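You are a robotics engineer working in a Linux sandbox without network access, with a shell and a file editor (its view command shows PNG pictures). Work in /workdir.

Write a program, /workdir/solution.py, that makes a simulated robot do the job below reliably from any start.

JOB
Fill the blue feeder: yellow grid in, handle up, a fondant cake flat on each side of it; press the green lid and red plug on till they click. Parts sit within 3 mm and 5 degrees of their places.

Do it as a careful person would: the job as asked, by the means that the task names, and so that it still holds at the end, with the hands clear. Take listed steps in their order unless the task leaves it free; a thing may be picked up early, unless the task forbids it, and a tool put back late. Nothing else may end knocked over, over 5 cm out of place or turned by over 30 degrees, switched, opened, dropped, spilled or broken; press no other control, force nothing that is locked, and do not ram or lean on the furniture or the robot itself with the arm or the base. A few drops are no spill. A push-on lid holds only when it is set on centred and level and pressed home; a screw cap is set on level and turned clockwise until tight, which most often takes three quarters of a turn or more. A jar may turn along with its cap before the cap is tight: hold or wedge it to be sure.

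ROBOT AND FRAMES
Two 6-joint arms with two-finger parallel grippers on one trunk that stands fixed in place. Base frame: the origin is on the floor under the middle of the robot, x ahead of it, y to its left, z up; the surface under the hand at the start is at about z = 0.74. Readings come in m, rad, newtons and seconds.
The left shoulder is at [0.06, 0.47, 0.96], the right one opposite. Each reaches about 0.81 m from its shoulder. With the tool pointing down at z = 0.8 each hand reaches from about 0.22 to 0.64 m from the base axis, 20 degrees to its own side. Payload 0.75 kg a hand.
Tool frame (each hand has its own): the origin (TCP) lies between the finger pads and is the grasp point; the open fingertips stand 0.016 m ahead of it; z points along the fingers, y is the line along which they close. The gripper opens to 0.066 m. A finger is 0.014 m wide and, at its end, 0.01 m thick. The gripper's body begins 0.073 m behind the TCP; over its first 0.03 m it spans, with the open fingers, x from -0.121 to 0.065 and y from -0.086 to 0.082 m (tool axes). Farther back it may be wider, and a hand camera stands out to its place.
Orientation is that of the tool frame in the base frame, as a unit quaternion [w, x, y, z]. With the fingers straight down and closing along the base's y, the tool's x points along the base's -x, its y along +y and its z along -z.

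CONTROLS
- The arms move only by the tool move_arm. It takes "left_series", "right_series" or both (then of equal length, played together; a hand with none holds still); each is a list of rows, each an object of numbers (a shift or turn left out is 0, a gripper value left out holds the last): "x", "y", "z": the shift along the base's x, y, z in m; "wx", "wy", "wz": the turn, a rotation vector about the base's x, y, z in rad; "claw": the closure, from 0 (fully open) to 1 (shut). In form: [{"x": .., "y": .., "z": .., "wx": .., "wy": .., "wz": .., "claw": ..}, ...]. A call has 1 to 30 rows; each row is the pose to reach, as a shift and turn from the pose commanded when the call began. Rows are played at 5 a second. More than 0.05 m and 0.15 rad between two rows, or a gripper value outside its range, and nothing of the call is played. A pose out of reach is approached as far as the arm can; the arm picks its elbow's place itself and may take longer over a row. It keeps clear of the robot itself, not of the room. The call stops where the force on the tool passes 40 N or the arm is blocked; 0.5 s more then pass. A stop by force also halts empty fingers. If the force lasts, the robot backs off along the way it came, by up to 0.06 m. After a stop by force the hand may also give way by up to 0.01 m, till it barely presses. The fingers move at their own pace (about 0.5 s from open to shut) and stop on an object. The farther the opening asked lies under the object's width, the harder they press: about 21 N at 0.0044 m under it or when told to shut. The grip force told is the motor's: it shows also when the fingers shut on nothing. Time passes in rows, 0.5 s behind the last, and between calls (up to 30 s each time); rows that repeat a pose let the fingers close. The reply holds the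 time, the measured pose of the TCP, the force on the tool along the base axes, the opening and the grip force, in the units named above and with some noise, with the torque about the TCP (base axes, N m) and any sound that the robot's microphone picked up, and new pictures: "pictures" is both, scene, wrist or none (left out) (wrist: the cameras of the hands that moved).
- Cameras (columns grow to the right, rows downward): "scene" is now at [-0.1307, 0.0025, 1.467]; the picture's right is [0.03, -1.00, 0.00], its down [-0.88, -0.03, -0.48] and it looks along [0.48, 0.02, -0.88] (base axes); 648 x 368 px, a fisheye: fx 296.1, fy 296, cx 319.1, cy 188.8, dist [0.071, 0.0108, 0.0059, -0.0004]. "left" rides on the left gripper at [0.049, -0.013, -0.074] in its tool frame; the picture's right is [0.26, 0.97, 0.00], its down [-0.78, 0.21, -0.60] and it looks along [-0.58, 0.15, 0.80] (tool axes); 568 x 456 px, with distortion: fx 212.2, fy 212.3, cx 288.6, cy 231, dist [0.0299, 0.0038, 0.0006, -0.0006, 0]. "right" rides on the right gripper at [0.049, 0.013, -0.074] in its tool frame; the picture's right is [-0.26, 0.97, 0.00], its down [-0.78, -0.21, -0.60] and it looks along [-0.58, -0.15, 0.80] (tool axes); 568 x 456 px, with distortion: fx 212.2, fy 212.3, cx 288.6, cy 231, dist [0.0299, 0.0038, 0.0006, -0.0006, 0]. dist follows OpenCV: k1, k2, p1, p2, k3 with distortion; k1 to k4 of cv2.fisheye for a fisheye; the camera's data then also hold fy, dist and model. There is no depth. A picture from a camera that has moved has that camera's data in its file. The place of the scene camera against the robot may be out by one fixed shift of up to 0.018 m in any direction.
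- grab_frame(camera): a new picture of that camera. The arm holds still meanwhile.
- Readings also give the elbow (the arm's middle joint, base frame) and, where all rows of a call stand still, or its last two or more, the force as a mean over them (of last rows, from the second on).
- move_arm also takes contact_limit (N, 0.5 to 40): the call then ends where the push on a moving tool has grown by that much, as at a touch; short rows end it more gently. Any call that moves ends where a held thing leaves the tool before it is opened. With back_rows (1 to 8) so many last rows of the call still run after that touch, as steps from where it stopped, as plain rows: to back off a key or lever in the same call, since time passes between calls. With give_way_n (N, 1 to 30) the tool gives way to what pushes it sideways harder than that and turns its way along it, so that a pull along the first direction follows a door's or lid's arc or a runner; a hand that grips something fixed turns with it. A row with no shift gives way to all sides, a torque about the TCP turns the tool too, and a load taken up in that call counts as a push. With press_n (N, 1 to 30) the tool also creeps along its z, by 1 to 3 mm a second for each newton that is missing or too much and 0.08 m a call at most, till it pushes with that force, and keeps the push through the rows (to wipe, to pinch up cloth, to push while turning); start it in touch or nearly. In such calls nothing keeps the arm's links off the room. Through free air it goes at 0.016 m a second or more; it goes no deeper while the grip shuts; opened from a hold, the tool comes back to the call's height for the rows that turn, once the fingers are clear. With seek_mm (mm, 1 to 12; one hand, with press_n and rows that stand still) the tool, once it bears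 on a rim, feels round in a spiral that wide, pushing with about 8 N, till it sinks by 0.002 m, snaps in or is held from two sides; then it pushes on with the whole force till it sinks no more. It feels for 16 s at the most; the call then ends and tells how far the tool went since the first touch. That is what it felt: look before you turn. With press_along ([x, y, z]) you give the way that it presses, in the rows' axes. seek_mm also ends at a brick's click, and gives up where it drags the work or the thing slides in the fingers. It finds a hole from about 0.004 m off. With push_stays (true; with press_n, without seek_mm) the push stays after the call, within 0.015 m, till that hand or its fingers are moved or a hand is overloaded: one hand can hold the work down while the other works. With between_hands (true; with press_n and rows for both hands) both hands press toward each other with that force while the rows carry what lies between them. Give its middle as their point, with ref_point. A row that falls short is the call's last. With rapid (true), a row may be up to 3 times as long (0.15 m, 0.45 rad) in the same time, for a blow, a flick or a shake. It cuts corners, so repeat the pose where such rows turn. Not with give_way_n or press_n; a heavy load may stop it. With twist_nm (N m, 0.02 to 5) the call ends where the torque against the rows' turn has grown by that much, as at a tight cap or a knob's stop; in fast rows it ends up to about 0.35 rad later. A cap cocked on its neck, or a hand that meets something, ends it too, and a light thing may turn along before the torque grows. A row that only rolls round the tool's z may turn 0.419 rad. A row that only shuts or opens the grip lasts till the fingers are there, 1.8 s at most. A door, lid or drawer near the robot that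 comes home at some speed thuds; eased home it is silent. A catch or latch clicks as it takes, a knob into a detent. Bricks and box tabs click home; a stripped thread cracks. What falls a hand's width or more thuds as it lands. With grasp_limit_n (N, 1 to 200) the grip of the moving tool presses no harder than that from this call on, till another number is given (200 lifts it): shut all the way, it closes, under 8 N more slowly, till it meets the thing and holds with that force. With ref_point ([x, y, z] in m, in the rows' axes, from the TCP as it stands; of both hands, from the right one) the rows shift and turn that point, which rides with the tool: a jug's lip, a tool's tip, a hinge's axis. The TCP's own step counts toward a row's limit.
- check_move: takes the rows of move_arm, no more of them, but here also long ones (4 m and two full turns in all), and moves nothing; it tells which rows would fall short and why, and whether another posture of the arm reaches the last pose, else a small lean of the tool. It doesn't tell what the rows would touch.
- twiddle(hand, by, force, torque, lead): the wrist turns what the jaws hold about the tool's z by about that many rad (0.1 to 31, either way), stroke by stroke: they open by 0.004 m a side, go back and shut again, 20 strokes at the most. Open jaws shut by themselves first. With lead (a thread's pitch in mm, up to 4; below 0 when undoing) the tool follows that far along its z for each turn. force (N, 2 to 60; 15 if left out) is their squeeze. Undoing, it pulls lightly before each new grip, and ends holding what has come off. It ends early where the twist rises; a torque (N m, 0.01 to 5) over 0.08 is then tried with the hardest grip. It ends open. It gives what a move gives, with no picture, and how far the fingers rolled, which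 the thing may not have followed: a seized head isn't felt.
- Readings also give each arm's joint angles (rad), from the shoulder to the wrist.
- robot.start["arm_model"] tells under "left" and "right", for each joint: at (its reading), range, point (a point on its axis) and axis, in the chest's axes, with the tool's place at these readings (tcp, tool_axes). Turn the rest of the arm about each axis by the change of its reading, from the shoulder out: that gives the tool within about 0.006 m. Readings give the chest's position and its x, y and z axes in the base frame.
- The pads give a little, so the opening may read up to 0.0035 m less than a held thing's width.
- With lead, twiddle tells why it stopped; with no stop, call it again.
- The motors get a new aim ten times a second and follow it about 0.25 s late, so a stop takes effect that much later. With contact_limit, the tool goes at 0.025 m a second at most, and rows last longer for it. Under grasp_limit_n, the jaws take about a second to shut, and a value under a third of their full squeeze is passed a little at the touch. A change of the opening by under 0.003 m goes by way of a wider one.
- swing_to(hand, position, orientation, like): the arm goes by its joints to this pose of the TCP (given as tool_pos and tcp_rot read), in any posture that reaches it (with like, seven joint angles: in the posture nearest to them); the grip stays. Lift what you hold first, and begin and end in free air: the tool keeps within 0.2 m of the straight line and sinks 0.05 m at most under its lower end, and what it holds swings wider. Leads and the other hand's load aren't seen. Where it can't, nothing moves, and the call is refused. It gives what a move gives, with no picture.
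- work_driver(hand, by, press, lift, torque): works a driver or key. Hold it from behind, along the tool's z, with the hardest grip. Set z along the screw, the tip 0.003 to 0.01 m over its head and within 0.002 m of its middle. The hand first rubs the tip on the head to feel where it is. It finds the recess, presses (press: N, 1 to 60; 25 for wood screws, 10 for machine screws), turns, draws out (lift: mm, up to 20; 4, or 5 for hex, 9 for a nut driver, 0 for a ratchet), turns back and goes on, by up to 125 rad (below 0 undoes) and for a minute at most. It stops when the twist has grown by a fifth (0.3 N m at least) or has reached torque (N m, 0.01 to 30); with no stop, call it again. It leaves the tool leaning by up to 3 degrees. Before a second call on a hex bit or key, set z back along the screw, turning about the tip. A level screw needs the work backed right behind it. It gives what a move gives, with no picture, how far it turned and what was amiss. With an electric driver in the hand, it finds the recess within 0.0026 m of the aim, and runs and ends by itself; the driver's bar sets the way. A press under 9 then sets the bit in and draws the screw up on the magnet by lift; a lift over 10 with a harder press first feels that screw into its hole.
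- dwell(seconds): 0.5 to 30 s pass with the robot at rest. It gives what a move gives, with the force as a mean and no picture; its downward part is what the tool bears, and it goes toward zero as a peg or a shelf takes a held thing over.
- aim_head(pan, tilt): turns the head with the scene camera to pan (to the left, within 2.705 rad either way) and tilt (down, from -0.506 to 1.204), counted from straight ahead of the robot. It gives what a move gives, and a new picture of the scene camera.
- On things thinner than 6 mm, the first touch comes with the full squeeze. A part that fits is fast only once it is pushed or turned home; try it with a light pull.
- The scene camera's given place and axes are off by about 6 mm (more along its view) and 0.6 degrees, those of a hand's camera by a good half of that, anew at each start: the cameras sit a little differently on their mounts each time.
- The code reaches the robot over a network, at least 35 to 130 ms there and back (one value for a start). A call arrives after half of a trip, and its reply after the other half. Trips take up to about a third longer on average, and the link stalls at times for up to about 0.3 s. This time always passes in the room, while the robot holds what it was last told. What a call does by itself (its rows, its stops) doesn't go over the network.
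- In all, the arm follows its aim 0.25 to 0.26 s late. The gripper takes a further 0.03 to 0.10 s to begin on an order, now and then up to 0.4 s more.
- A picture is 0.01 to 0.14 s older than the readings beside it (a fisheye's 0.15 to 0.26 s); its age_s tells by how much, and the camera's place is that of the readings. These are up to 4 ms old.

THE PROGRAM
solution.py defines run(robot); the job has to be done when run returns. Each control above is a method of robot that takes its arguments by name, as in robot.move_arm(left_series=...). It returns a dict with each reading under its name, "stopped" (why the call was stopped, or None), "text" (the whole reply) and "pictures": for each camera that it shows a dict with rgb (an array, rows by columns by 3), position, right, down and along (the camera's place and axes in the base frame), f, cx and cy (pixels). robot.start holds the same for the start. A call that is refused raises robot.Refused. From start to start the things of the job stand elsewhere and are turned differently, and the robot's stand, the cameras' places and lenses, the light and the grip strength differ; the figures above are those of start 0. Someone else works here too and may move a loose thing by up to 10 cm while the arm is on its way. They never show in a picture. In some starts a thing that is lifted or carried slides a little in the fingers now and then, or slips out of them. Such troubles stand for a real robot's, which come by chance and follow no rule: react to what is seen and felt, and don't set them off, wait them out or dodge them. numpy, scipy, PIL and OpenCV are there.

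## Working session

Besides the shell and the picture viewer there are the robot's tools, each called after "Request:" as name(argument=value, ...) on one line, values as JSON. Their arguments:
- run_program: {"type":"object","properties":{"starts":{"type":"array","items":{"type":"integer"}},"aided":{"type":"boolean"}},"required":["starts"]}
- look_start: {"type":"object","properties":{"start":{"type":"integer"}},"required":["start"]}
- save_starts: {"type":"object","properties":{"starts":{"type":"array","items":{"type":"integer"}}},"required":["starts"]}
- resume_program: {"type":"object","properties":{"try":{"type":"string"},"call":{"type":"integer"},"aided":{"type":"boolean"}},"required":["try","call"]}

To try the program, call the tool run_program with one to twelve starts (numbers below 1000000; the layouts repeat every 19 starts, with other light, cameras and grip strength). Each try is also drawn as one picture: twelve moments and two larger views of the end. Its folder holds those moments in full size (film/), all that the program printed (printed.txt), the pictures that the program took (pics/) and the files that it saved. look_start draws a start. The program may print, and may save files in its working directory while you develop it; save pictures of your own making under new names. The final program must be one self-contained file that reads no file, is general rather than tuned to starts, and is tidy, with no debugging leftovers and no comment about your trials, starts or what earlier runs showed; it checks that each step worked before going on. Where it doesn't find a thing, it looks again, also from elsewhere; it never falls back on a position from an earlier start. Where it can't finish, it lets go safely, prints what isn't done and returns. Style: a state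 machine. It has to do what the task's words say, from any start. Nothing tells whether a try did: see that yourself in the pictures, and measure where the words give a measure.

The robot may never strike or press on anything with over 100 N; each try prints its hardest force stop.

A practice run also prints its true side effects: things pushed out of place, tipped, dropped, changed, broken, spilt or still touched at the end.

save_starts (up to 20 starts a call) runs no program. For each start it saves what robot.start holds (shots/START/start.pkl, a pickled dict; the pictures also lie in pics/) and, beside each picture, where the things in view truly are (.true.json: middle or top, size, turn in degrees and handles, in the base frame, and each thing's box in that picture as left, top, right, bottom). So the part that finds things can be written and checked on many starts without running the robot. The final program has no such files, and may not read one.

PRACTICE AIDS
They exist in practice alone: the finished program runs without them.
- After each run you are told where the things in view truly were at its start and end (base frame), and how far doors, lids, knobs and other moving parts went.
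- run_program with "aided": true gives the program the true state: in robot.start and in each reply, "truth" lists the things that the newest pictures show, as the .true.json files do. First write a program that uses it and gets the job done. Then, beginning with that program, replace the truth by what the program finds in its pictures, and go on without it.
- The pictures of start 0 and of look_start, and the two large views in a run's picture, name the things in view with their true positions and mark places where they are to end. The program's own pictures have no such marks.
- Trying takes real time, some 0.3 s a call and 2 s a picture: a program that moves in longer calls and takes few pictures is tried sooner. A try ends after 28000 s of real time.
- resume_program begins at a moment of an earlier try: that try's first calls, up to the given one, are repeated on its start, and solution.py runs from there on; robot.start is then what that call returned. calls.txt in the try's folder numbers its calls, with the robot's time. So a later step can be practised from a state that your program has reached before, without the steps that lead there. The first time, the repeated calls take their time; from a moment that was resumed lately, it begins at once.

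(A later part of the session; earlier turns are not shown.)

```bash
cd /workdir; cat dev/p9_job.py
```

```text
# ------------------------------------------------------------------ the job

HEAD_AIMS = ((0.05, 0.95), (0.5, 0.85), (-0.4, 0.85))
TOUR = ((0.48, 0.15), (0.3, 0.15), (0.3, 0.4), (0.5, 0.4))  # for the left hand, and mirrored for the right
RIM = 54 * MM
PRESSES = {LID: (16, 24, 32), PLUG: (10, 16, 24)}
LOOSE_TOLERANCE = (1.5, 1.5, 2.0)
CAKE_TOLERANCE, CAKE_LIMIT = (1.6, 1.1, 3.0), (2.8, 2.0, 5.0)  # what is aimed for, and what still counts as in place
TRIES_PER_STEP, TRIES_PER_GRIP, MOST_MENDS, MOST_STATES = 10, 4, 4, 400


def seems_seated(part, place, seat):
    """Whether a part lies about in a seat. The plug's lean shows poorly from afar, so it doesn't count."""
    shift = apply(place, UP * SHAPES[part].height / 2) - apply(seat, UP * SHAPES[part].height / 2)
    lean, height, distance = {PLUG: (181, 11, 8), LID: (3, 4, 3)}.get(part, (8, 8, 20))
    return lean_of(place) < lean * DEG and abs(shift[2]) < height * MM and np.hypot(*shift[:2]) < distance * MM


class Job:
    """The state machine. Each state is a method that returns the next state, or None at the end."""

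    def __init__(self, robot):
        self.rig, self.refusal = Rig(robot), robot.Refused
        self.belief, self.planner = self.rig.belief, self.rig.planner
        self.todo, self.seats, self.flaws, self.fallen = list(STEPS), {}, [], set()
        self.step = self.plan = self.origin = None
        self.holding = self.released = self.inspected = self.reviewed = False
        self.eyes, self.vacated = [], []
        self.setbacks = self.setbacks_in_grip = self.clicks_before = self.mends = 0

    def run(self):
        state = self.survey
        state = getattr(self, getattr(self, 'resume', 'survey'))  #dev
        for count in itertools.count():
            trace('==', state.__name__, self.step.part if self.step else '')  #dev
            checkpoint(self, state)  #dev
            try:
                state = self.give_up() if count == MOST_STATES else state()
            except (Trouble, self.refusal) as trouble:
                print(f'{state.__name__}: {trouble}')
                trace('TROUBLE', trouble)  #dev
                self.setbacks += 1
                self.setbacks_in_grip += 1
                state = self.recover if self.setbacks < TRIES_PER_STEP else self.give_up
            if state is None:
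                break
        undone = self.flaws + [f'the {step.part} is not in its place' for step in self.todo]
        print('Not done: ' + '; '.join(undone) if undone else 'The feeder is filled and shut.')

    # -- where things are and should be

    @property
    def side(self):
        return self.plan.side

    @property
    def clicked(self):
        return self.step.part in PRESSES and self.rig.clicks > self.clicks_before

    def free_seats(self, step):
        return [seat for seat in step.seats
                if not any(np.allclose(seat[:3, 3], taken[:3, 3]) for taken in self.seats.values())]

    def grip_pose(self, height=0.0):
        return raised(self.belief.place(self.step.part) @ self.plan.pick, height)

    def seat_pose(self, height=0.0):
        return raised(self.belief.place(self.step.host) @ self.plan.seat, height)

    def hand_for(self, place):
        """The pose of the hand at which the held part has that pose."""
        return place @ inverse(self.belief.values[self.step.part])

    def offset(self, height=0.0):
        """The shift and turn of the part from that far above its seat, in its host's axes."""
        in_host = inverse(self.belief.place(self.step.host)) @ self.belief.place(self.step.part)
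        offset = difference(in_host, raised(self.plan.seat, height))
        offset[5] *= not self.step.round
        return offset

    def fingertips_over_rim(self):
        hand = inverse(self.belief.place(FEEDER)) @ self.belief.place(self.side)
        return apply(hand, FINGERTIPS)[:, 2].min() - RIM

    def grip_holds(self):
        opening, width = self.rig.arms[self.side].opening, self.step.grip_width
        return max(1.0 * MM, width - 5.5 * MM) < opening < width + 2 * MM

    # -- looking

    def watch(self, cameras, *names):
        """Looks at parts that have to be in sight for the step to go on."""
        if self.holding and not self.grip_holds():
            raise Trouble(f'the {self.step.part} has left the fingers')
        unseen = self.rig.look(cameras, *names)
        for name in unseen:
            if self.belief.parents[name] not in SIDES:
                self.belief.rule_out(name)
        if unseen:
            raise Trouble(f'the {unseen[0]} isn\'t where it was')

    def watch_seat(self):
        self.watch(self.eyes, self.step.part, self.step.host)
        trace('   offset', show(self.offset()), 'in hand', show(difference(self.belief.values[self.step.part], inverse(self.plan.grip))), true_offset(self))  #dev

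    def tour(self, side):
        """Takes an empty hand from spot to spot over the table, and yields its views."""
        rig, sign = self.rig, 1 if side == 'left' else -1
        for x, y in TOUR:
            heading = np.arctan2(y * sign - rig.arms[side].shoulder[1], x)
            rig.travel(side, rig.joints_for(side, pose((x, y * sign, 0.9), hand_rotation(heading, 0))))
            yield rig.snap([side])

    def lookouts(self):
        """Takes pictures from ever more places, and yields the views."""
        rig = self.rig
        yield rig.snap([*SIDES, 'scene'])
        free = [side for side in SIDES if not self.belief.held_by(side)]
        for side in sorted(SIDES, key=free.__contains__, reverse=True):
            rig.park(side)
        for aim in (*HEAD_AIMS, HEAD_AIMS[0]):
            yield rig.aim_head(*aim)
        for side in free:
            yield from self.tour(side)
            rig.park(side)

    def search(self, views, name):
        if name in self.fallen:
            seat = [self.seat_pose()] if self.step.host in self.belief.known() else []
            return self.belief.search_fallen(views, name, [self.belief.place(name), *seat])
        return any(self.belief.search(camera, view, name) for camera, view in views.items())

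    def find(self, *names):
        """Searches for those of the parts whose places aren't known."""
        missing, lookouts = [name for name in names if name not in self.belief.known()], self.lookouts()
        while missing:
            views = next(lookouts, None)
            if views is None:
                self.setbacks += TRIES_PER_STEP // 2
                raise Trouble(f'the {missing[0]} is nowhere to be seen')
            missing = [name for name in missing if not self.search(views, name)]
            overlay(self.rig, list(views), names)  #dev
            trace('   searched', list(views), 'missing', missing, true_pose(self))  #dev

    def post(self, side, target, keep_clear):
        """Sets an empty hand where its camera sees the target. Returns whether there is such a place."""
        viewpoint = self.planner.viewpoint(side, target, keep_clear)
        path = None if viewpoint is None else self.planner.route(side, viewpoint)
        if path is None:
            self.rig.park(side)
            return False
        self.rig.set_opening(side, OPEN)
        if np.abs(viewpoint - self.rig.arms[side].joints).max() > 0.03:
            self.rig.follow(side, path)
        return True

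    def go_near(self, name):
        """Has the nearer hand look at a part. Returns the cameras that should see it."""
        place = self.belief.place(name)
        side = SIDES[int(place[1, 3] < 0)]
        self.rig.park(other(side))
        posted = self.post(side, place, self.planner.balls(other(side), self.rig.arms[other(side)].joints))
        return [side] * posted + ['scene']

    def post_observer(self):
        """Has the free hand look on while the part goes into its seat."""
        rig, side, step = self.rig, self.side, self.step
        postures = [rig.joints_for(side, self.hand_for(self.seat_pose(up))) for up in (step.drop, step.entry + 0.03)]
        holder = np.vstack([self.planner.balls(side, joints - SHOULDER * lift)
                            for joints in (*postures, rig.arms[side].joints) for lift in (0, 0.09)])
        posted = self.post(other(side), self.seat_pose(step.entry), holder)
        self.eyes = [other(side), 'scene', side] if posted else ['scene', side]

    # -- moving the held part

    def over_seat(self, height):
        """The pose to steer the held part to, that far above its seat. A round part keeps its turn."""
        goal = self.seat_pose(height)
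        spin = difference(self.belief.place(self.step.part), goal)[5] * self.step.round
        return goal @ flat_pose(0, 0, 0, spin)

    def bring_over_seat(self, height, tolerance):
        """Steers the held part that far above its seat, and looks. Returns how far off it is, in tolerances."""
        self.rig.bring(self.side, self.step.part, self.over_seat(height), tolerance)
        self.watch_seat()
        return misfit(self.belief.place(self.step.part), self.over_seat(height), tolerance)

    def press_home(self):
        """Presses ever harder till the part clicks."""
        for force in PRESSES[self.step.part]:
            if not self.clicked:
                self.rig.bear_down(self.side, force)
                self.rig.ease_off(self.side)
                self.touched()

    def set_fingertips_on_part(self):
        """Brings the empty, half shut fingers down on top of a part that lies in its seat."""
        rig, side, part = self.rig, self.side, self.step.part
        self.released, touch = True, touching(UP * SHAPES[part].height, self.plan.grip[:3, :3])
        rig.set_opening(side, self.step.grip_width - 25 * MM)
        above = raised(self.belief.place(part) @ touch, 0.025)
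        if sideways(difference(self.belief.place(side), above)) > 0.03:
            rig.travel(side, rig.joints_for(side, raised(above, 0.03)))
        rig.glide(side, above)
        self.watch(self.eyes, self.step.host)
        rig.bring(side, side, raised(self.belief.place(part) @ touch, 2 * MM), LOOSE_TOLERANCE)

    def leave_in_seat(self, offset):
        """Takes the part to lie flat in its seat, shifted and turned about that far."""
        step, rest = self.step, nudged(self.plan.seat, offset * [1, 1, 0, 0, 0, 1])
        spread = variances((2.5, 2.5, 0.3), (0.3, 0.3, 2)) if step.part in CAKES else variances(1.5, (1, 1, 2))
        self.belief.put(step.part, self.belief.place(step.host) @ rest, step.host, spread)
        self.belief.loosen(self.belief.root(step.host), variances((3, 3, 0), (0, 0, 2)))
        self.released = True

    def adopt_seat(self, seat):
        """Goes on as if the working hand had just set the part into that seat, where it lies."""
        step = self.step
        place = inverse(self.belief.place(step.host)) @ self.belief.place(step.part)
        seat = self.planner.best_turn(step, self.side, self.plan.grip, seat, self.planner.obstacles())[1]
        self.plan = self.plan._replace(seat=seat)
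        spin = wrapped(yaw_of(place) - yaw_of(seat), np.pi)
        self.leave_in_seat(np.r_[difference(place, seat)[:5], spin] * (step.part not in PRESSES))

    def mark_fallen(self):
        part = self.step.part
        self.belief.put(part, self.belief.place(part), None, variances(20, 20))
        self.belief.lose(part)
        self.fallen.add(part)

    def touched(self):
        """Allows for the part and its host having shifted each other."""
        self.belief.loosen(self.belief.root(self.step.host), variances((1.5, 1.5, 0), (0, 0, 1)))
        self.belief.loosen(self.step.part, variances(0.5, 1))

    # -- states

    def survey(self):
        """Takes the hands out of the head camera's sight and finds the parts."""
        for side in SIDES:
            self.rig.park(side)
        for side in [side for side in SIDES if side not in self.rig.calibrated]:
            for _ in self.tour(side):
                if self.rig.calibrate(side):
                    break
            self.rig.park(side)
        views = self.rig.aim_head(*HEAD_AIMS[0])
        for name in SHAPES:
            self.search(views, name)
        trace('known', self.belief.known())  #dev
        return self.choose

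    def choose(self):
        """Picks the next step, and the hand, grip and seat for it. The cakes go in either order."""
        if not self.todo:
            return self.finish
        steps = [step for step in self.todo if step.seats is self.todo[0].seats]
        self.find(steps[0].host, *(step.part for step in steps))
        ways = [[(self.planner.plan(step, seat), step) for step, seat in zip(steps, seats)]
                for seats in itertools.permutations(self.free_seats(steps[0]))]
        way = min(ways, key=lambda way: sum(min(plan.cost, 1e3) for plan, _ in way))
        plan, self.step = min(way, key=lambda entry: (entry[1].part not in self.fallen, entry[0].cost))
        place = self.belief.place(self.step.part)
        if self.step.part in CAKES and abs(place[2, 1]) > np.sin(47 * DEG):
            plan = self.planner.rolling(self.step)
        if self.step.part == PLUG and lean_of(place) > 35 * DEG:
            plan = min(plan, self.planner.righting(self.step, self.vacated), key=lambda plan: plan.cost)
        if plan.side is None:
            print(f'choose: no hand can take the {self.step.part} to its place')
            return self.give_up if self.inspected else self.inspect
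        self.setbacks += plan.purpose != SEATING
        if self.setbacks > TRIES_PER_STEP:
            return self.give_up
        self.plan = plan
        trace('plan', self.step.part, self.side, round(self.plan.cost, 1), 'tilt', round(-np.arcsin(self.grip_pose()[2, 0]) / DEG), 'skew', round(np.arcsin(self.plan.pick[2, 1]) / DEG), plan.purpose, round(lean_of(self.seat_pose()) / DEG))  #dev
        return self.approach

    def inspect(self):
        """Looks from nearby at a part that seems out of reach, and at its host."""
        self.inspected = True
        for name in (self.step.part, self.step.host):
            self.watch(self.go_near(name), name)
        return self.choose

    def approach(self):
        """Goes above the part, and makes sure that it is still there and that the plan still holds."""
        rig, side, planned = self.rig, self.side, self.grip_pose()
        rig.set_opening(side, self.step.grip_width + 0.02)
        rig.travel(side, rig.joints_for(side, self.grip_pose(0.06)))
        self.watch([side], self.step.part)
        moved = sideways(difference(self.grip_pose(), planned)) > 0.03
        if self.plan.purpose == ROLLING:
            return self.choose if moved else self.roll
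        return self.choose if moved or self.planner.cost(self.step, self.plan) > self.plan.cost + 5 else self.reach

    def reach(self):
        """Brings the open fingers down on either side of the part."""
        rig, side, part = self.rig, self.side, self.step.part
        hover = self.belief.top(part) - self.grip_pose()[2, 3] + 16 * MM
        for _ in range(4):
            rig.glide(side, self.grip_pose(hover))
            self.watch([side], part)
            if sideways(difference(self.belief.place(side), self.grip_pose())) < 6 * MM:
                rig.bring(side, side, self.grip_pose(), LOOSE_TOLERANCE)
                self.watch([side], part)
                miss = difference(self.belief.place(side), self.grip_pose())
                trace('   grip error', show(miss))  #dev
                if sideways(miss) < 3 * MM and (-2.5 if self.step.round else -3.5) * MM < miss[2] < 2.5 * MM:
                    return self.grasp
                if miss[2] > 8 * MM:
                    self.belief.lose(part)
                    raise Trouble(f'the fingers have landed on something beside the {part}')
                rig.rise(side, hover)
        raise Trouble(f'the fingers won\'t come to the {part}')

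    def roll(self):
        """Presses on a cake that lies on its side, near an edge, and draws that edge along till the cake falls flat."""
        rig, side, part = self.rig, self.side, self.step.part
        rig.set_opening(side, OPEN)
        rig.glide(side, self.grip_pose(0.025))
        self.watch([side], part)
        rig.bring(side, side, self.grip_pose(2 * MM), LOOSE_TOLERANCE)
        start, bend = self.grip_pose(), rig.bend(side, 8)
        way = difference(self.belief.place(part) @ self.plan.grip, start)
        self.mark_fallen()
        rig.follow(side, [rig.joints_for(side, nudged(start, way * [share, share, share ** 2, 0, 0, 0])) + bend
                          for share in np.linspace(0, 1, 9)], 0.3)
        rig.rise(side, 0.08)
        return self.locate

    def grasp(self):
        """Shuts the fingers, which centre the part between them, and lifts it."""
        rig, side, part = self.rig, self.side, self.step.part
        self.origin, planned = self.belief.place(part), inverse(self.plan.grip)
        rig.set_opening(side, 0)
        trace('   width', rig.arms[side].opening)  #dev
        if not self.grip_holds():
            rig.set_opening(side, self.step.grip_width + 0.016)
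            self.mark_fallen()
            raise Trouble(f'the fingers missed the {part}')
        if part in CAKES and rig.arms[side].opening < self.step.grip_width - 2.7 * MM:
            rig.set_opening(side, OPEN)
            self.belief.put(part, self.belief.resting(part, self.origin, [90 * DEG, 0, 0]), None, variances(3, 2))
            raise Trouble(f'the {part} lies on its side')
        shift = difference(inverse(self.belief.place(side)) @ self.origin, planned) * [1, 0, 1, 0, 1, 0]
        spread = variances((1.5, 0.5, 1.5), (1, 2, 2.5 if part == LID else 0.7))
        self.belief.put(part, self.belief.place(side) @ nudged(planned, shift), side, spread)
        self.holding, self.setbacks_in_grip, self.mends = True, 0, 0
        self.vacated += [self.origin] * (part not in self.fallen)
        rig.rise(side, 0.03)
        self.watch([side], part)
        trace('   in hand', show(difference(self.belief.values[part], planned)))  #dev
        return self.carry

    def carry(self):
        """Takes the part above its seat, with the other hand looking on."""
        rig, side, step = self.rig, self.side, self.step
        if self.plan.purpose == RIGHTING:
            self.origin = self.seat_pose()
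            return self.set_down
        self.find(step.host)
        grip = inverse(self.belief.values[step.part])
        cost, seat = self.planner.best_turn(step, side, grip, self.plan.seat, self.planner.obstacles())
        if np.isfinite(cost):
            self.plan = self.plan._replace(seat=seat)
        elif self.setbacks_in_grip:
            return self.set_down
        self.post_observer()
        self.watch(self.eyes, step.host)
        rig.travel(side, rig.joints_for(side, self.hand_for(self.seat_pose(step.entry + 0.03))))
        self.post_observer()
        self.belief.loosen(step.part, variances(0.3, (0.3, 1.5, 0.3)))
        self.watch_seat()
        if sideways(self.offset()) > 0.025:
            raise Trouble(f'the {step.part} hasn\'t come above its place')
        return self.align

    def align(self):
        """Brings the part right above the rim that it has to pass."""
        step, cake = self.step, self.step.part in CAKES
        for attempt in range(6):
            off = self.bring_over_seat(step.entry + 7 * MM, LOOSE_TOLERANCE if cake else step.tolerance)
            if off < 1.4 + 0.2 * attempt and leaning(self.offset()) < (2 + 0.25 * attempt) * DEG:
                return self.lower_cake if cake else self.lower
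        raise Trouble(f'the {step.part} won\'t line up with its place')

    def lower(self):
        """Lowers the part past the rim and, unless it has caught there, all the way."""
        rig, step = self.rig, self.step
        rig.steer(self.side, step.part, self.over_seat(max(step.entry - 10 * MM, 1.5 * MM)), step.tolerance)
        self.make_sure_below(step.entry - 2.5 * MM)
        if step.part in PRESSES:
            return self.press
        for height in (15 * MM, 5 * MM):
            if self.offset()[2] > 3 * MM:
                rig.glide(self.side, self.hand_for(self.seat_pose(-3 * MM)))
                self.make_sure_below(height)
        return self.release

    def make_sure_below(self, height):
        self.touched()
        self.watch_seat()
        offset = self.offset()
        if offset[2] > height or sideways(offset) > 3 * MM or leaning(offset) > 3.5 * DEG:
            raise Trouble(f'the {self.step.part} has caught on the {self.step.host}')

    def lower_cake(self):
        """The fingers don't fit in beside a cake, so it is lowered till their tips are just above the rim."""
        for attempt in range(8):
            off = self.bring_over_seat(self.offset()[2] - self.fingertips_over_rim() + 4 * MM, self.step.tolerance)
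            trace('   tips', round(self.fingertips_over_rim() / MM, 1), 'off', round(off, 2))  #dev
            if off < 1.15 + 0.1 * attempt and 1.3 * MM < self.fingertips_over_rim() < 7 * MM:
                return self.release
        raise Trouble(f'the {self.step.part} won\'t come down on its place')

    def press(self):
        """Presses the lid or the plug home while it is still held."""
        self.press_home()
        return self.release

    def release(self):
        """Opens the fingers and takes the hand up."""
        self.holding = False
        self.leave_in_seat(self.offset() * (self.step.part in CAKES))
        self.rig.set_opening(self.side, self.step.grip_width + 0.016)
        self.rig.rise(self.side, 0.07 - self.step.drop)
        return self.check

    def check(self):
        """Measures how the part has come to rest."""
        rig, step = self.rig, self.step
        unseen = step.part in rig.look(self.eyes, step.host, step.part)
        if unseen:
            rig.park(self.side)
            unseen = step.part in rig.look([other(self.side), 'scene'], step.host, step.part)
        offset = self.offset()
        trace('FINAL offset', step.part, show(offset), true_offset(self))  #dev
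        self.released = False
        if not self.clicked:
            proud = 3.5 * MM if step.part in PRESSES else 2.5 * MM
            if unseen or abs(offset[2]) > proud or leaning(offset) > 4 * DEG:
                self.mends += 2
                self.mark_fallen()
                raise Trouble(f'the {step.part} doesn\'t lie flat in its place')
            if step.part in PRESSES and self.mends < MOST_MENDS:
                return self.tamp
            if step.part in PRESSES:
                self.mark_fallen()
                raise Trouble(f'the {step.part} won\'t click')
        if step.part in CAKES:
            place, seat = self.belief.place(step.part), self.seat_pose()
            if misfit(place, seat, CAKE_TOLERANCE) > 1 + 0.15 * self.mends and self.mends < MOST_MENDS:
                return self.mend
            if misfit(place, seat, CAKE_LIMIT) > 1:
                self.flaws.append(f'the {step.part} lies off its place')
        self.seats[step.part] = self.plan.seat
        self.todo.remove(step)
        self.setbacks, self.mends, self.inspected, self.clicks_before = 0, 0, False, rig.clicks
        return self.review if set(CAKES) <= set(self.seats) and not self.reviewed else self.choose

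    def review(self):
        """Makes sure that the earlier cake has stayed in its place while the later one went in."""
        self.reviewed = True
        earlier = next(step for step in STEPS if step.part in CAKES and step is not self.step)
        self.belief.loosen(earlier.part, variances((2, 2, 0), (0, 0, 2)))
        unseen = self.rig.look(self.eyes, earlier.part)
        seat = self.belief.place(FEEDER) @ self.seats[earlier.part]
        trace('FINAL offset review', unseen, show(difference(inverse(self.belief.place(FEEDER)) @ self.belief.place(earlier.part), self.seats[earlier.part])), round(misfit(self.belief.place(earlier.part), seat, CAKE_TOLERANCE), 2))  #dev
        if unseen or misfit(self.belief.place(earlier.part), seat, CAKE_TOLERANCE) < 1.9:
            return self.choose
        self.step, self.todo = earlier, [earlier, *self.todo]
        self.adopt_seat(self.seats.pop(earlier.part))
        return self.check

    def mend(self):
        """Slides a cake to its place with the fingertips, which hold its top better than the grid its underside.

        The touch is light and the steps are few, since more would only wind up the soft arm.
        """
        rig, side, part = self.rig, self.side, self.step.part
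        self.mends += 1
        self.set_fingertips_on_part()
        rig.bear_down(side, 6)
        in_hand = inverse(self.belief.place(side)) @ self.belief.place(part)
        rig.steer(side, side, raised(self.seat_pose() @ inverse(in_hand), 0.01), (0.6, 0.5, 1.5), 12)
        rig.ease_off(side, 0.06)
        self.leave_in_seat(np.zeros(6))
        rig.rise(side, 0.03)
        return self.check

    def tamp(self):
        """Presses on top of a part that hasn't clicked home in the grip, or has popped loose again."""
        self.mends += 2
        self.set_fingertips_on_part()
        self.press_home()
        self.rig.rise(self.side, 0.03)
        return self.check

    def recover(self):
        """Gets the hand clear after a setback, and goes on from whatever it still holds."""
        if self.plan is None or self.step.part in self.seats:
            return self.choose
        rig, side, part = self.rig, self.side, self.step.part
        if self.holding and self.clicked:
            return self.release
        if self.holding and not self.grip_holds():
            self.holding = False
            self.mark_fallen()
        if self.released:
            rig.ease_off(side)
        if not self.holding and self.grip_holds() and part not in self.fallen:
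            rig.set_opening(side, self.step.grip_width + 0.012)
        underside = self.belief.place(part if self.holding else side)[2, 3]
        if underside < TABLE + 0.11:
            rig.rise(side, TABLE + 0.12 - underside)
        if not self.holding:
            return self.check if self.released else self.locate if part in self.fallen else self.choose
        self.belief.cov += self.belief.leeway(part)
        self.watch([side], part)
        return self.carry if self.setbacks_in_grip < TRIES_PER_GRIP else self.set_down

    def locate(self):
        """Finds a part that has fallen. If it has dropped into its place, it stays there."""
        step = self.step
        self.rig.set_opening(self.side, OPEN)
        if step.host in self.belief.known():
            self.rig.look(self.eyes, step.host)
        self.find(step.host, step.part)
        place = inverse(self.belief.place(step.host)) @ self.belief.place(step.part)
        for seat in self.free_seats(step) if self.plan.purpose == SEATING and self.mends < MOST_MENDS else []:
            if self.clicked or seems_seated(step.part, place, seat):
                self.adopt_seat(seat)
                return self.check
        if step.part == PLUG:
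            views = self.rig.snap(self.go_near(PLUG))
            self.belief.observe(views, [LID])
            self.belief.lose(PLUG)
            self.search(views, PLUG)
            overlay(self.rig, list(views), [PLUG])  #dev
            trace('   searched near', true_pose(self))  #dev
        return self.choose

    def set_down(self):
        """Puts the held part back on the table."""
        rig, side, part = self.rig, self.side, self.step.part
        rig.travel(side, rig.joints_for(side, self.hand_for(raised(self.origin, 0.04))))
        rig.bring(side, part, self.origin, LOOSE_TOLERANCE)
        rig.ease_off(side)
        rig.set_opening(side, self.step.grip_width + 0.02)
        self.holding = False
        self.belief.put(part, self.origin, None, variances((4, 4, 0.1), (0.1, 0.1, 4)))
        rig.rise(side, 0.06)
        if part not in self.fallen:
            return self.choose
        self.mark_fallen()
        return self.locate

    def give_up(self):
        """Lets go safely."""
        try:
            if self.holding and self.clicked:
                self.release()
            elif self.holding and self.grip_holds():
                self.set_down()
            self.finish()
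        except (Trouble, self.refusal) as trouble:
            print(f'give_up: {trouble}')

    def finish(self):
        for side in sorted(SIDES, key=lambda side: self.plan is not None and side != self.side):
            self.rig.park(side)


def run(robot):
    Job(robot).run()
```

```bash
cd /workdir; cat dev/p8_rig.py; cat dev/p5_arm.py
```

```text
# ------------------------------------------------------------------ moving and looking

class Trouble(Exception):
    """Something that makes the present try at a step pointless."""


class Rig:
    """Moves the arms by their joints, making up for friction, and keeps the belief up to date."""

    ROW = np.array([0.025, 0.09])  # the longest shift and turn of a row
    STRETCH = 0.589  # how far the wrist should be from the shoulder at most

    def __init__(self, robot):
        self.robot = robot
        self.arms = {side: Arm(side, robot.start) for side in SIDES}
        self.belief = Belief(self.arms)
        self.planner = Planner(self.belief)
        self.whites, self.views, self.calibrated, self.stirred = {}, {}, set(), set()
        self.clicks = 0  # how many parts were heard to click home and not to pop loose again
        self._take(robot.start)
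        self.belief.set_scene_camera(self.views['scene'].read_pose)
        for side in SIDES:
            self.calibrate(side)

    def _take(self, reply):
        for side, arm in self.arms.items():
            before = arm.joints
            arm.read(reply)
            self.belief.doubt_arm(side, DRIFT * np.sqrt(np.abs(arm.joints - before).max()))
        self.views = {camera: View(picture, self.whites.get(camera))
                      for camera, picture in (reply.get('pictures') or {}).items()}
        self.whites.update({camera: view.white for camera, view in self.views.items()})
        heard = ' '.join(re.findall('heard:(.*)', reply['text']))
        self.clicks += len(re.findall('snap|click', heard)) - heard.count('pop')
        return reply

    def calibrate(self, side):
        """Finds where a hand's camera sits. Returns whether its newest picture shows that."""
        mount = calibrate_mount(self.views[side], side, self.arms[side].opening)
        trace('mount', side, mount is not None)  #dev
        if mount is not None:
            self.belief.set_mount(side, mount)
            self.calibrated.add(side)
        return mount is not None

    def aim_head(self, pan, tilt):
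        self._take(self.robot.aim_head(pan=pan, tilt=tilt))
        self.belief.set_scene_camera(self.views['scene'].read_pose)
        return {'scene': self.views['scene']}

    # -- moving

    def _command(self, side, aims, slack=0.045):
        """Commands these joints, one row each."""
        arm = self.arms[side]
        origin = arm.forward(arm.joints + arm.play)
        self.stirred.add(side)
        for first in range(0, len(aims), 30):
            tools = [arm.forward(aim) for aim in aims[first:first + 30]]
            rows = [dict(zip(('x', 'y', 'z', 'wx', 'wy', 'wz'), map(float, difference(tool, origin))))
                    for tool in tools]
            reply = self._take(self.robot.move_arm(**{side + '_series': rows}))
            stopped = reply['stopped'] or ('out of reach' in reply['text'] and f'the {side} arm is at a limit')
            origin = tools[-1]
            arm.play = aims[first:first + 30][-1] - arm.joints
            if stopped or np.linalg.norm(origin[:3, 3] - arm.forward(arm.joints)[:3, 3]) > slack:
                arm.play, arm.ways = arm.play * (not stopped), np.zeros(6)
                raise Trouble(stopped or f'the {side} arm fell short')

    def follow(self, side, path, pace=1.0):
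        """Takes the arm through these readings of its joints, to within a few millimetres.

        An elbow that is nearly straight moves slowly, since its drag would read as a large force on the tool.
        """
        arm = self.arms[side]
        joints, play, aims = arm.joints, arm.play, []
        for goal in path:
            change = goal - joints
            lead = np.where(np.abs(change) > 1e-3, np.sign(change) * PLAY, play)
            step = difference(arm.forward(goal + lead), arm.forward(joints + play))
            bending = abs(change[2]) / max(0.13 * (min(joints[2], goal[2]) - STRAIGHT) ** 2, 0.015)
            count = np.ceil(max(*np.linalg.norm(step.reshape(2, 3), axis=1) / self.ROW / pace,
                                np.abs(change).max() / 0.12, bending, 1))
            aims += list(np.linspace(joints + play, goal + lead, int(count) + 1)[1:])
            joints, play = goal, lead
        last = aims[-2] if len(aims) > 1 else arm.joints + arm.play
        self._command(side, aims[:-1] + [0.25 * last + 0.75 * aims[-1], aims[-1]])
        arm.play, arm.ways = play, np.sign(play)

    def joints_for(self, side, hand):
        """The readings for a pose. At full stretch mere friction reads as an overload, so the hand leans out a bit."""
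        wrist = self.arms[side].wrist(hand @ inverse(PAD))
        stretch = wrist - self.arms[side].shoulder
        lever = np.cross(unit(stretch), wrist - hand[:3, 3])
        lean = np.clip((np.linalg.norm(stretch) - self.STRETCH) / np.linalg.norm(lever), 0, 1.5 * DEG)
        joints = self.belief.joints_for(side, nudged(hand, np.r_[0, 0, 0, unit(lever) * lean]))
        if joints is None:
            raise Trouble(f'a pose is out of reach of the {side} hand')
        return joints

    def glide(self, side, hand):
        """Takes the hand to a pose along a straight line."""
        start = self.belief.place(side)
        step = difference(hand, start)
        parts = np.linspace(0, 1, 2 + int(np.linalg.norm(step[:3]) / 0.02))[1:]
        self.follow(side, [self.joints_for(side, nudged(start, step * part)) for part in parts], 0.5)

    def rise(self, side, height):
        """Lifts the hand: straight up if the arm reaches there, else by the shoulder."""
        above = raised(self.belief.place(side), height)
        if self.belief.joints_for(side, above) is None:
            self.follow(side, [self.arms[side].joints - SHOULDER * height / 0.6], 0.5)
        else:
            self.glide(side, above)

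    def steer(self, side, name, goal, tolerance, most_steps=30):
        """Lowers a hand, or the part that it holds, onto a pose in short steps, till it is there or bears on something.

        The wrist makes up for the way the shoulder and the elbow stick and slip.
        """
        arm, commanded, clicks = self.arms[side], self.belief.place(name)[2, 3], self.clicks
        steps = []  #dev
        for _ in range(most_steps):
            here, hand = self.belief.place(name), self.belief.place(side)
            miss, off = difference(goal, here), misfit(here, goal, tolerance)
            steps.append(f'{off:.1f}/{-miss[2] / MM:.0f}')  #dev
            down = min(-miss[2], 4 * MM) * (-miss[2] > 1.5 * MM and off < 2.5)
            if (not down and off < 1) or commanded < here[2, 3] - 18 * MM or self.clicks > clicks:
                break
            change = self.joints_for(side, raised(hand, -down)) - self.joints_for(side, hand)
            change[3:] += 0.75 * np.linalg.solve(arm.slopes(here)[[0, 1, 5], 3:], miss[[0, 1, 5]])
            ways = np.sign(change) * (np.abs(change) > 1e-3)
            kick, arm.ways = PLAY * np.repeat([0.7, 0.45], 3) * (ways - arm.ways), ways
            self._command(side, [arm.joints + arm.play + change + kick])
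            commanded -= down
        trace('   steer', *steps, show(difference(self.belief.place(name), goal)))  #dev

    def bring(self, side, name, goal, tolerance):
        """Brings a hand, or the part that it holds, to a pose from above."""
        for _ in range(2):
            miss = difference(goal, self.belief.place(name))
            if sideways(miss) > 3 * MM or leaning(miss) > 1.8 * DEG or miss[2] > 2.5 * MM:
                height = np.clip(-miss[2] - 10 * MM, 9 * MM, None)
                self.glide(side, raised(goal, height) @ inverse(self.belief.place(name)) @ self.belief.place(side))
        self.steer(side, name, goal, tolerance)

    def parking(self, side):
        sign = 1 if side == 'left' else -1
        return self.joints_for(side, pose((0.36, 0.55 * sign, 0.98), hand_rotation(-sign * 30 * DEG, 0)))

    def travel(self, side, goal):
        """Goes round the parts and the other arm to a posture; the other arm makes way if it must."""
        path = self.planner.route(side, goal)
        aside = self.planner.route(other(side), self.parking(other(side))) if path is None else None
        if aside is not None:
            self.follow(other(side), aside)
            path = self.planner.route(side, goal)
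        if path is None:
            raise Trouble('the arms are in each other\'s way')
        self.follow(side, path)

    def park(self, side):
        if np.abs(self.parking(side) - self.arms[side].joints).max() > 0.15:
            self.travel(side, self.parking(side))

    def set_opening(self, side, opening):
        if abs(opening - self.arms[side].opening) > 1 * MM:
            self._take(self.robot.move_arm(**{side + '_series': [{'claw': float(np.clip(1 - opening / OPEN, 0, 1))}]}))

    def bend(self, side, force):
        """How far the joints have to be commanded ahead for the hand to push straight down with that force."""
        return -force * self.arms[side].slopes(self.belief.place(side))[2] / STIFFNESS

    def bear_down(self, side, force):
        """Builds up that push gently and holds it for a moment."""
        arm, bend = self.arms[side], self.bend(side, force)
        shares = *np.linspace(0, 1, 9)[1:], 1, 1, 1
        self._command(side, [arm.joints + arm.play + bend * share for share in shares], slack=np.inf)
        trace('   press', force, LOG[-1][2][side + '_contact_force'], LOG[-1][2][side + '_tool_pos'])  #dev

    def ease_off(self, side, lift=0.0):
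        """Takes the push off all joints, and then turns the shoulder alone up by lift, which drags nothing along."""
        arm = self.arms[side]
        easing = np.linspace(arm.joints + arm.play, arm.joints, 7)[1:]
        lifting = [arm.joints - SHOULDER * angle for angle in np.arange(0, lift, 0.015)]
        self._command(side, [*easing, *lifting], slack=np.inf)
        arm.ways = np.zeros(6)

    # -- looking

    def snap(self, cameras):
        """Takes new pictures with these cameras, the arms at rest."""
        hands = [camera for camera in cameras if camera in SIDES]
        which = 'wrist' if 'scene' not in cameras else 'both' if hands else 'scene'
        rows = {side + '_series': [{'z': 0.0}] for side in hands or SIDES[:1]}
        self._take(self.robot.move_arm(**rows, pictures=which))
        self.belief.loosen('scene', variances(0.1, 0.01))
        for side in SIDES:
            self.belief.doubt_arm(side, BACKLASH * (1 if side in self.stirred else 0.15))
        self.stirred.clear()
        return {camera: self.views[camera] for camera in cameras}

    def look(self, cameras, *names):
        """Brings the parts up to date from new pictures. Returns those that no camera saw."""
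        unseen = self.belief.observe(self.snap(cameras), names)
        overlay(self, cameras, names)  #dev
        return unseen

# ------------------------------------------------------------------ arms

SIDES = ('left', 'right')
PAD = pose((3.6 * MM, 0, 9.5 * MM))  # the hand's frame, between the pads 6 mm behind the fingertips, in the tool's
FINGERTIPS = np.array([(-7, 0, 6), (7, 0, 6)]) * MM  # the corners of a fingertip, in the hand's frame
PLAY = np.array([3.0, 16.0, 9.0, 4.0, 6.0, 4.0]) * 1e-3  # how far friction lets each joint trail its command
STIFFNESS = np.array([225.0, 165.0, 285.0, 60.0, 150.0, 15.0])  # N m a rad
BACKLASH = np.array([1.0, 1.5, 2.0, 4.0, 5.0, 4.0]) * 1e-3  # how far each joint may be from its reading after a move
DRIFT = np.array([1.5, 2.5, 3.0, 4.0, 4.0, 4.0]) * 1e-3  # how far that may change over a rad of travel
WAIST, SHOULDER = np.eye(6)[:2]
STRAIGHT = 0.2  # the reading of a straight elbow
OPEN = 0.066


def other(side):
    return SIDES[side == 'left']


def nominal_mount(side):
    sign = 1 if side == 'left' else -1
    axes = np.c_[[0.26 * sign, 0.97, 0], [-0.78, 0.21 * sign, -0.6], [-0.58, 0.15 * sign, 0.8]]
    return inverse(PAD) @ pose((0.049, -0.013 * sign, -0.074), orthonormal(axes))


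def calibrate_mount(view, side, opening):
    """The hand camera's pose in the hand's frame, from the outlines of the open fingers. None if they don't show."""
    points, tangents, outward = [], [], []
    for sign in (-1, 1):
        inner = opening / MM / 2 + 0.35
        lines = (((5, inner + 1.7, 5.7), (0.266, 0.253, -1), np.linspace(3, 24, 12), (1, 1, 0)),
                 ((0, inner, 5.7), (1, 0, 0), np.linspace(-2.4, 2.4, 6), (0, -1, 1)),
                 ((-5, inner, 5.7), (-0.266, 0.057, -1), np.linspace(3, 36, 12), (-1, -1, 0)))
        for start, direction, steps, out in lines:
            for step in steps:
                points.append((start + step * np.array(direction)) * [1, sign, 1] * MM)
                tangents.append(np.array(direction) * [1, sign, 1])
                outward.append(np.array(out) * [1, sign, 1])
    points, tangents, outward = map(np.array, (points, tangents, outward))
    place = prior = inverse(nominal_mount(side))
    for reach in (26, 24, 16, 8, 4, 2):
        pixels = view.project(apply(place, points))
        normals = unit(view.project(apply(place, points + tangents * 1e-4)) - pixels)[:, ::-1] * [1, -1]
        normals *= np.sign((normals * (view.project(apply(place, points + outward * 1e-4)) - pixels)).sum(1))[:, None]
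        offsets, weights, _ = find_edges(view, 'black', pixels, normals, np.full(len(points), OUTLINE), reach)
        place, _, _, misses = fit_pose(view, place, prior, variances(6, 0.3), points,
                                       pixels + normals * offsets[:, None], normals, weights * 3, reach)
    return inverse(place) if ((weights > 0.5) & (np.abs(misses) < 0.7)).sum() > 0.75 * len(points) else None


class Arm:
    """One arm's kinematics and its latest readings."""

    JOINTS = [0, 1, 3, 4, 5, 6]

    def __init__(self, side, start):
        model = start['arm_model'][side]
        chest = pose(start['chest position'], orthonormal(np.array(start['chest axes']).T))
        self.side = side
        self.rest = np.array(model['at'])[self.JOINTS]
        self.limits = np.array(model['range'])[self.JOINTS]
        self.points = apply(chest, model['point'])[self.JOINTS]
        self.axes = unit(np.array(model['axis'])[self.JOINTS] @ chest[:3, :3].T)
        self.tool = chest @ pose(model['tcp'], orthonormal(np.array(model['tool_axes']).T))
        self.shoulder = self.points[1]
        self.play = np.zeros(6)  # how far the command is ahead of the readings
        self.ways = np.zeros(6)  # which way each joint was last driven
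        self.read(start)

    def read(self, reply):
        """Takes the joints from the tool's pose, which is read more finely than they are."""
        w, *xyz = reply[f'{self.side}_tcp_rot']
        fine = self.solve(pose(reply[f'{self.side}_tool_pos'], Rotation.from_quat([*xyz, w]).as_matrix()))
        coarse = np.array(reply[f'{self.side}_joint angles'])[self.JOINTS]
        self.joints = fine if fine is not None and np.abs(fine - coarse).max() < 0.03 else coarse
        self.opening = reply[f'{self.side}_width']

    def forward(self, joints):
        rotation, shift = np.eye(3), np.zeros(3)
        for axis, point, change in zip(self.axes, self.points, joints - self.rest):
            step = turn(axis * change)
            shift, rotation = shift + rotation @ (point - step @ point), rotation @ step
        return pose(shift, rotation) @ self.tool

    def slopes(self, place):
        """How a pose that rides on the hand shifts and turns with each joint, one column a joint."""
        mount = inverse(self.forward(self.joints)) @ place
        return np.array([difference(self.forward(self.joints + step) @ mount, place) / 1e-5
                         for step in np.eye(6) * 1e-5]).T

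    def elbow(self, joints):
        waist, lift = self.axes[:2] * (joints - self.rest)[:2, None]
        return self.shoulder + turn(waist) @ turn(lift) @ (self.points[2] - self.shoulder)

    def wrist(self, tool):
        return apply(tool @ inverse(self.tool), self.points[4])

    def solve(self, tool):
        """The joints for a pose of the tool, elbow up and wrist bent down; None beyond the arm's length."""
        waist, lift, bend, twist, pitch, roll = self.axes
        upper, fore = self.points[2] - self.shoulder, self.points[4] - self.points[2]
        goal = self.wrist(tool) - self.shoulder
        cosine = (goal @ goal - upper @ upper - fore @ fore) / (2 * np.linalg.norm(upper) * np.linalg.norm(fore))
        if abs(cosine) > 0.995:
            return None
        change = np.zeros(6)
        change[0] = angle_about(waist, upper + fore, goal)
        change[2] = np.arccos(cosine) - angle_about(bend, upper, fore)
        change[1] = angle_about(lift, upper + turn(bend * change[2]) @ fore, turn(-waist * change[0]) @ goal)
        arm = turn(waist * change[0]) @ turn(lift * change[1]) @ turn(bend * change[2])
        remaining = arm.T @ tool[:3, :3] @ self.tool[:3, :3].T
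        change[4] = np.arccos(np.clip(twist @ remaining @ roll, -1, 1)) - angle_about(pitch, twist, roll)
        change[3] = angle_about(twist, turn(pitch * change[4]) @ roll, remaining @ roll)
        remaining = turn(-pitch * change[4]) @ turn(-twist * change[3]) @ remaining
        change[5] = angle_about(roll, pitch, remaining @ pitch)
        return wrapped(self.rest + change)
```

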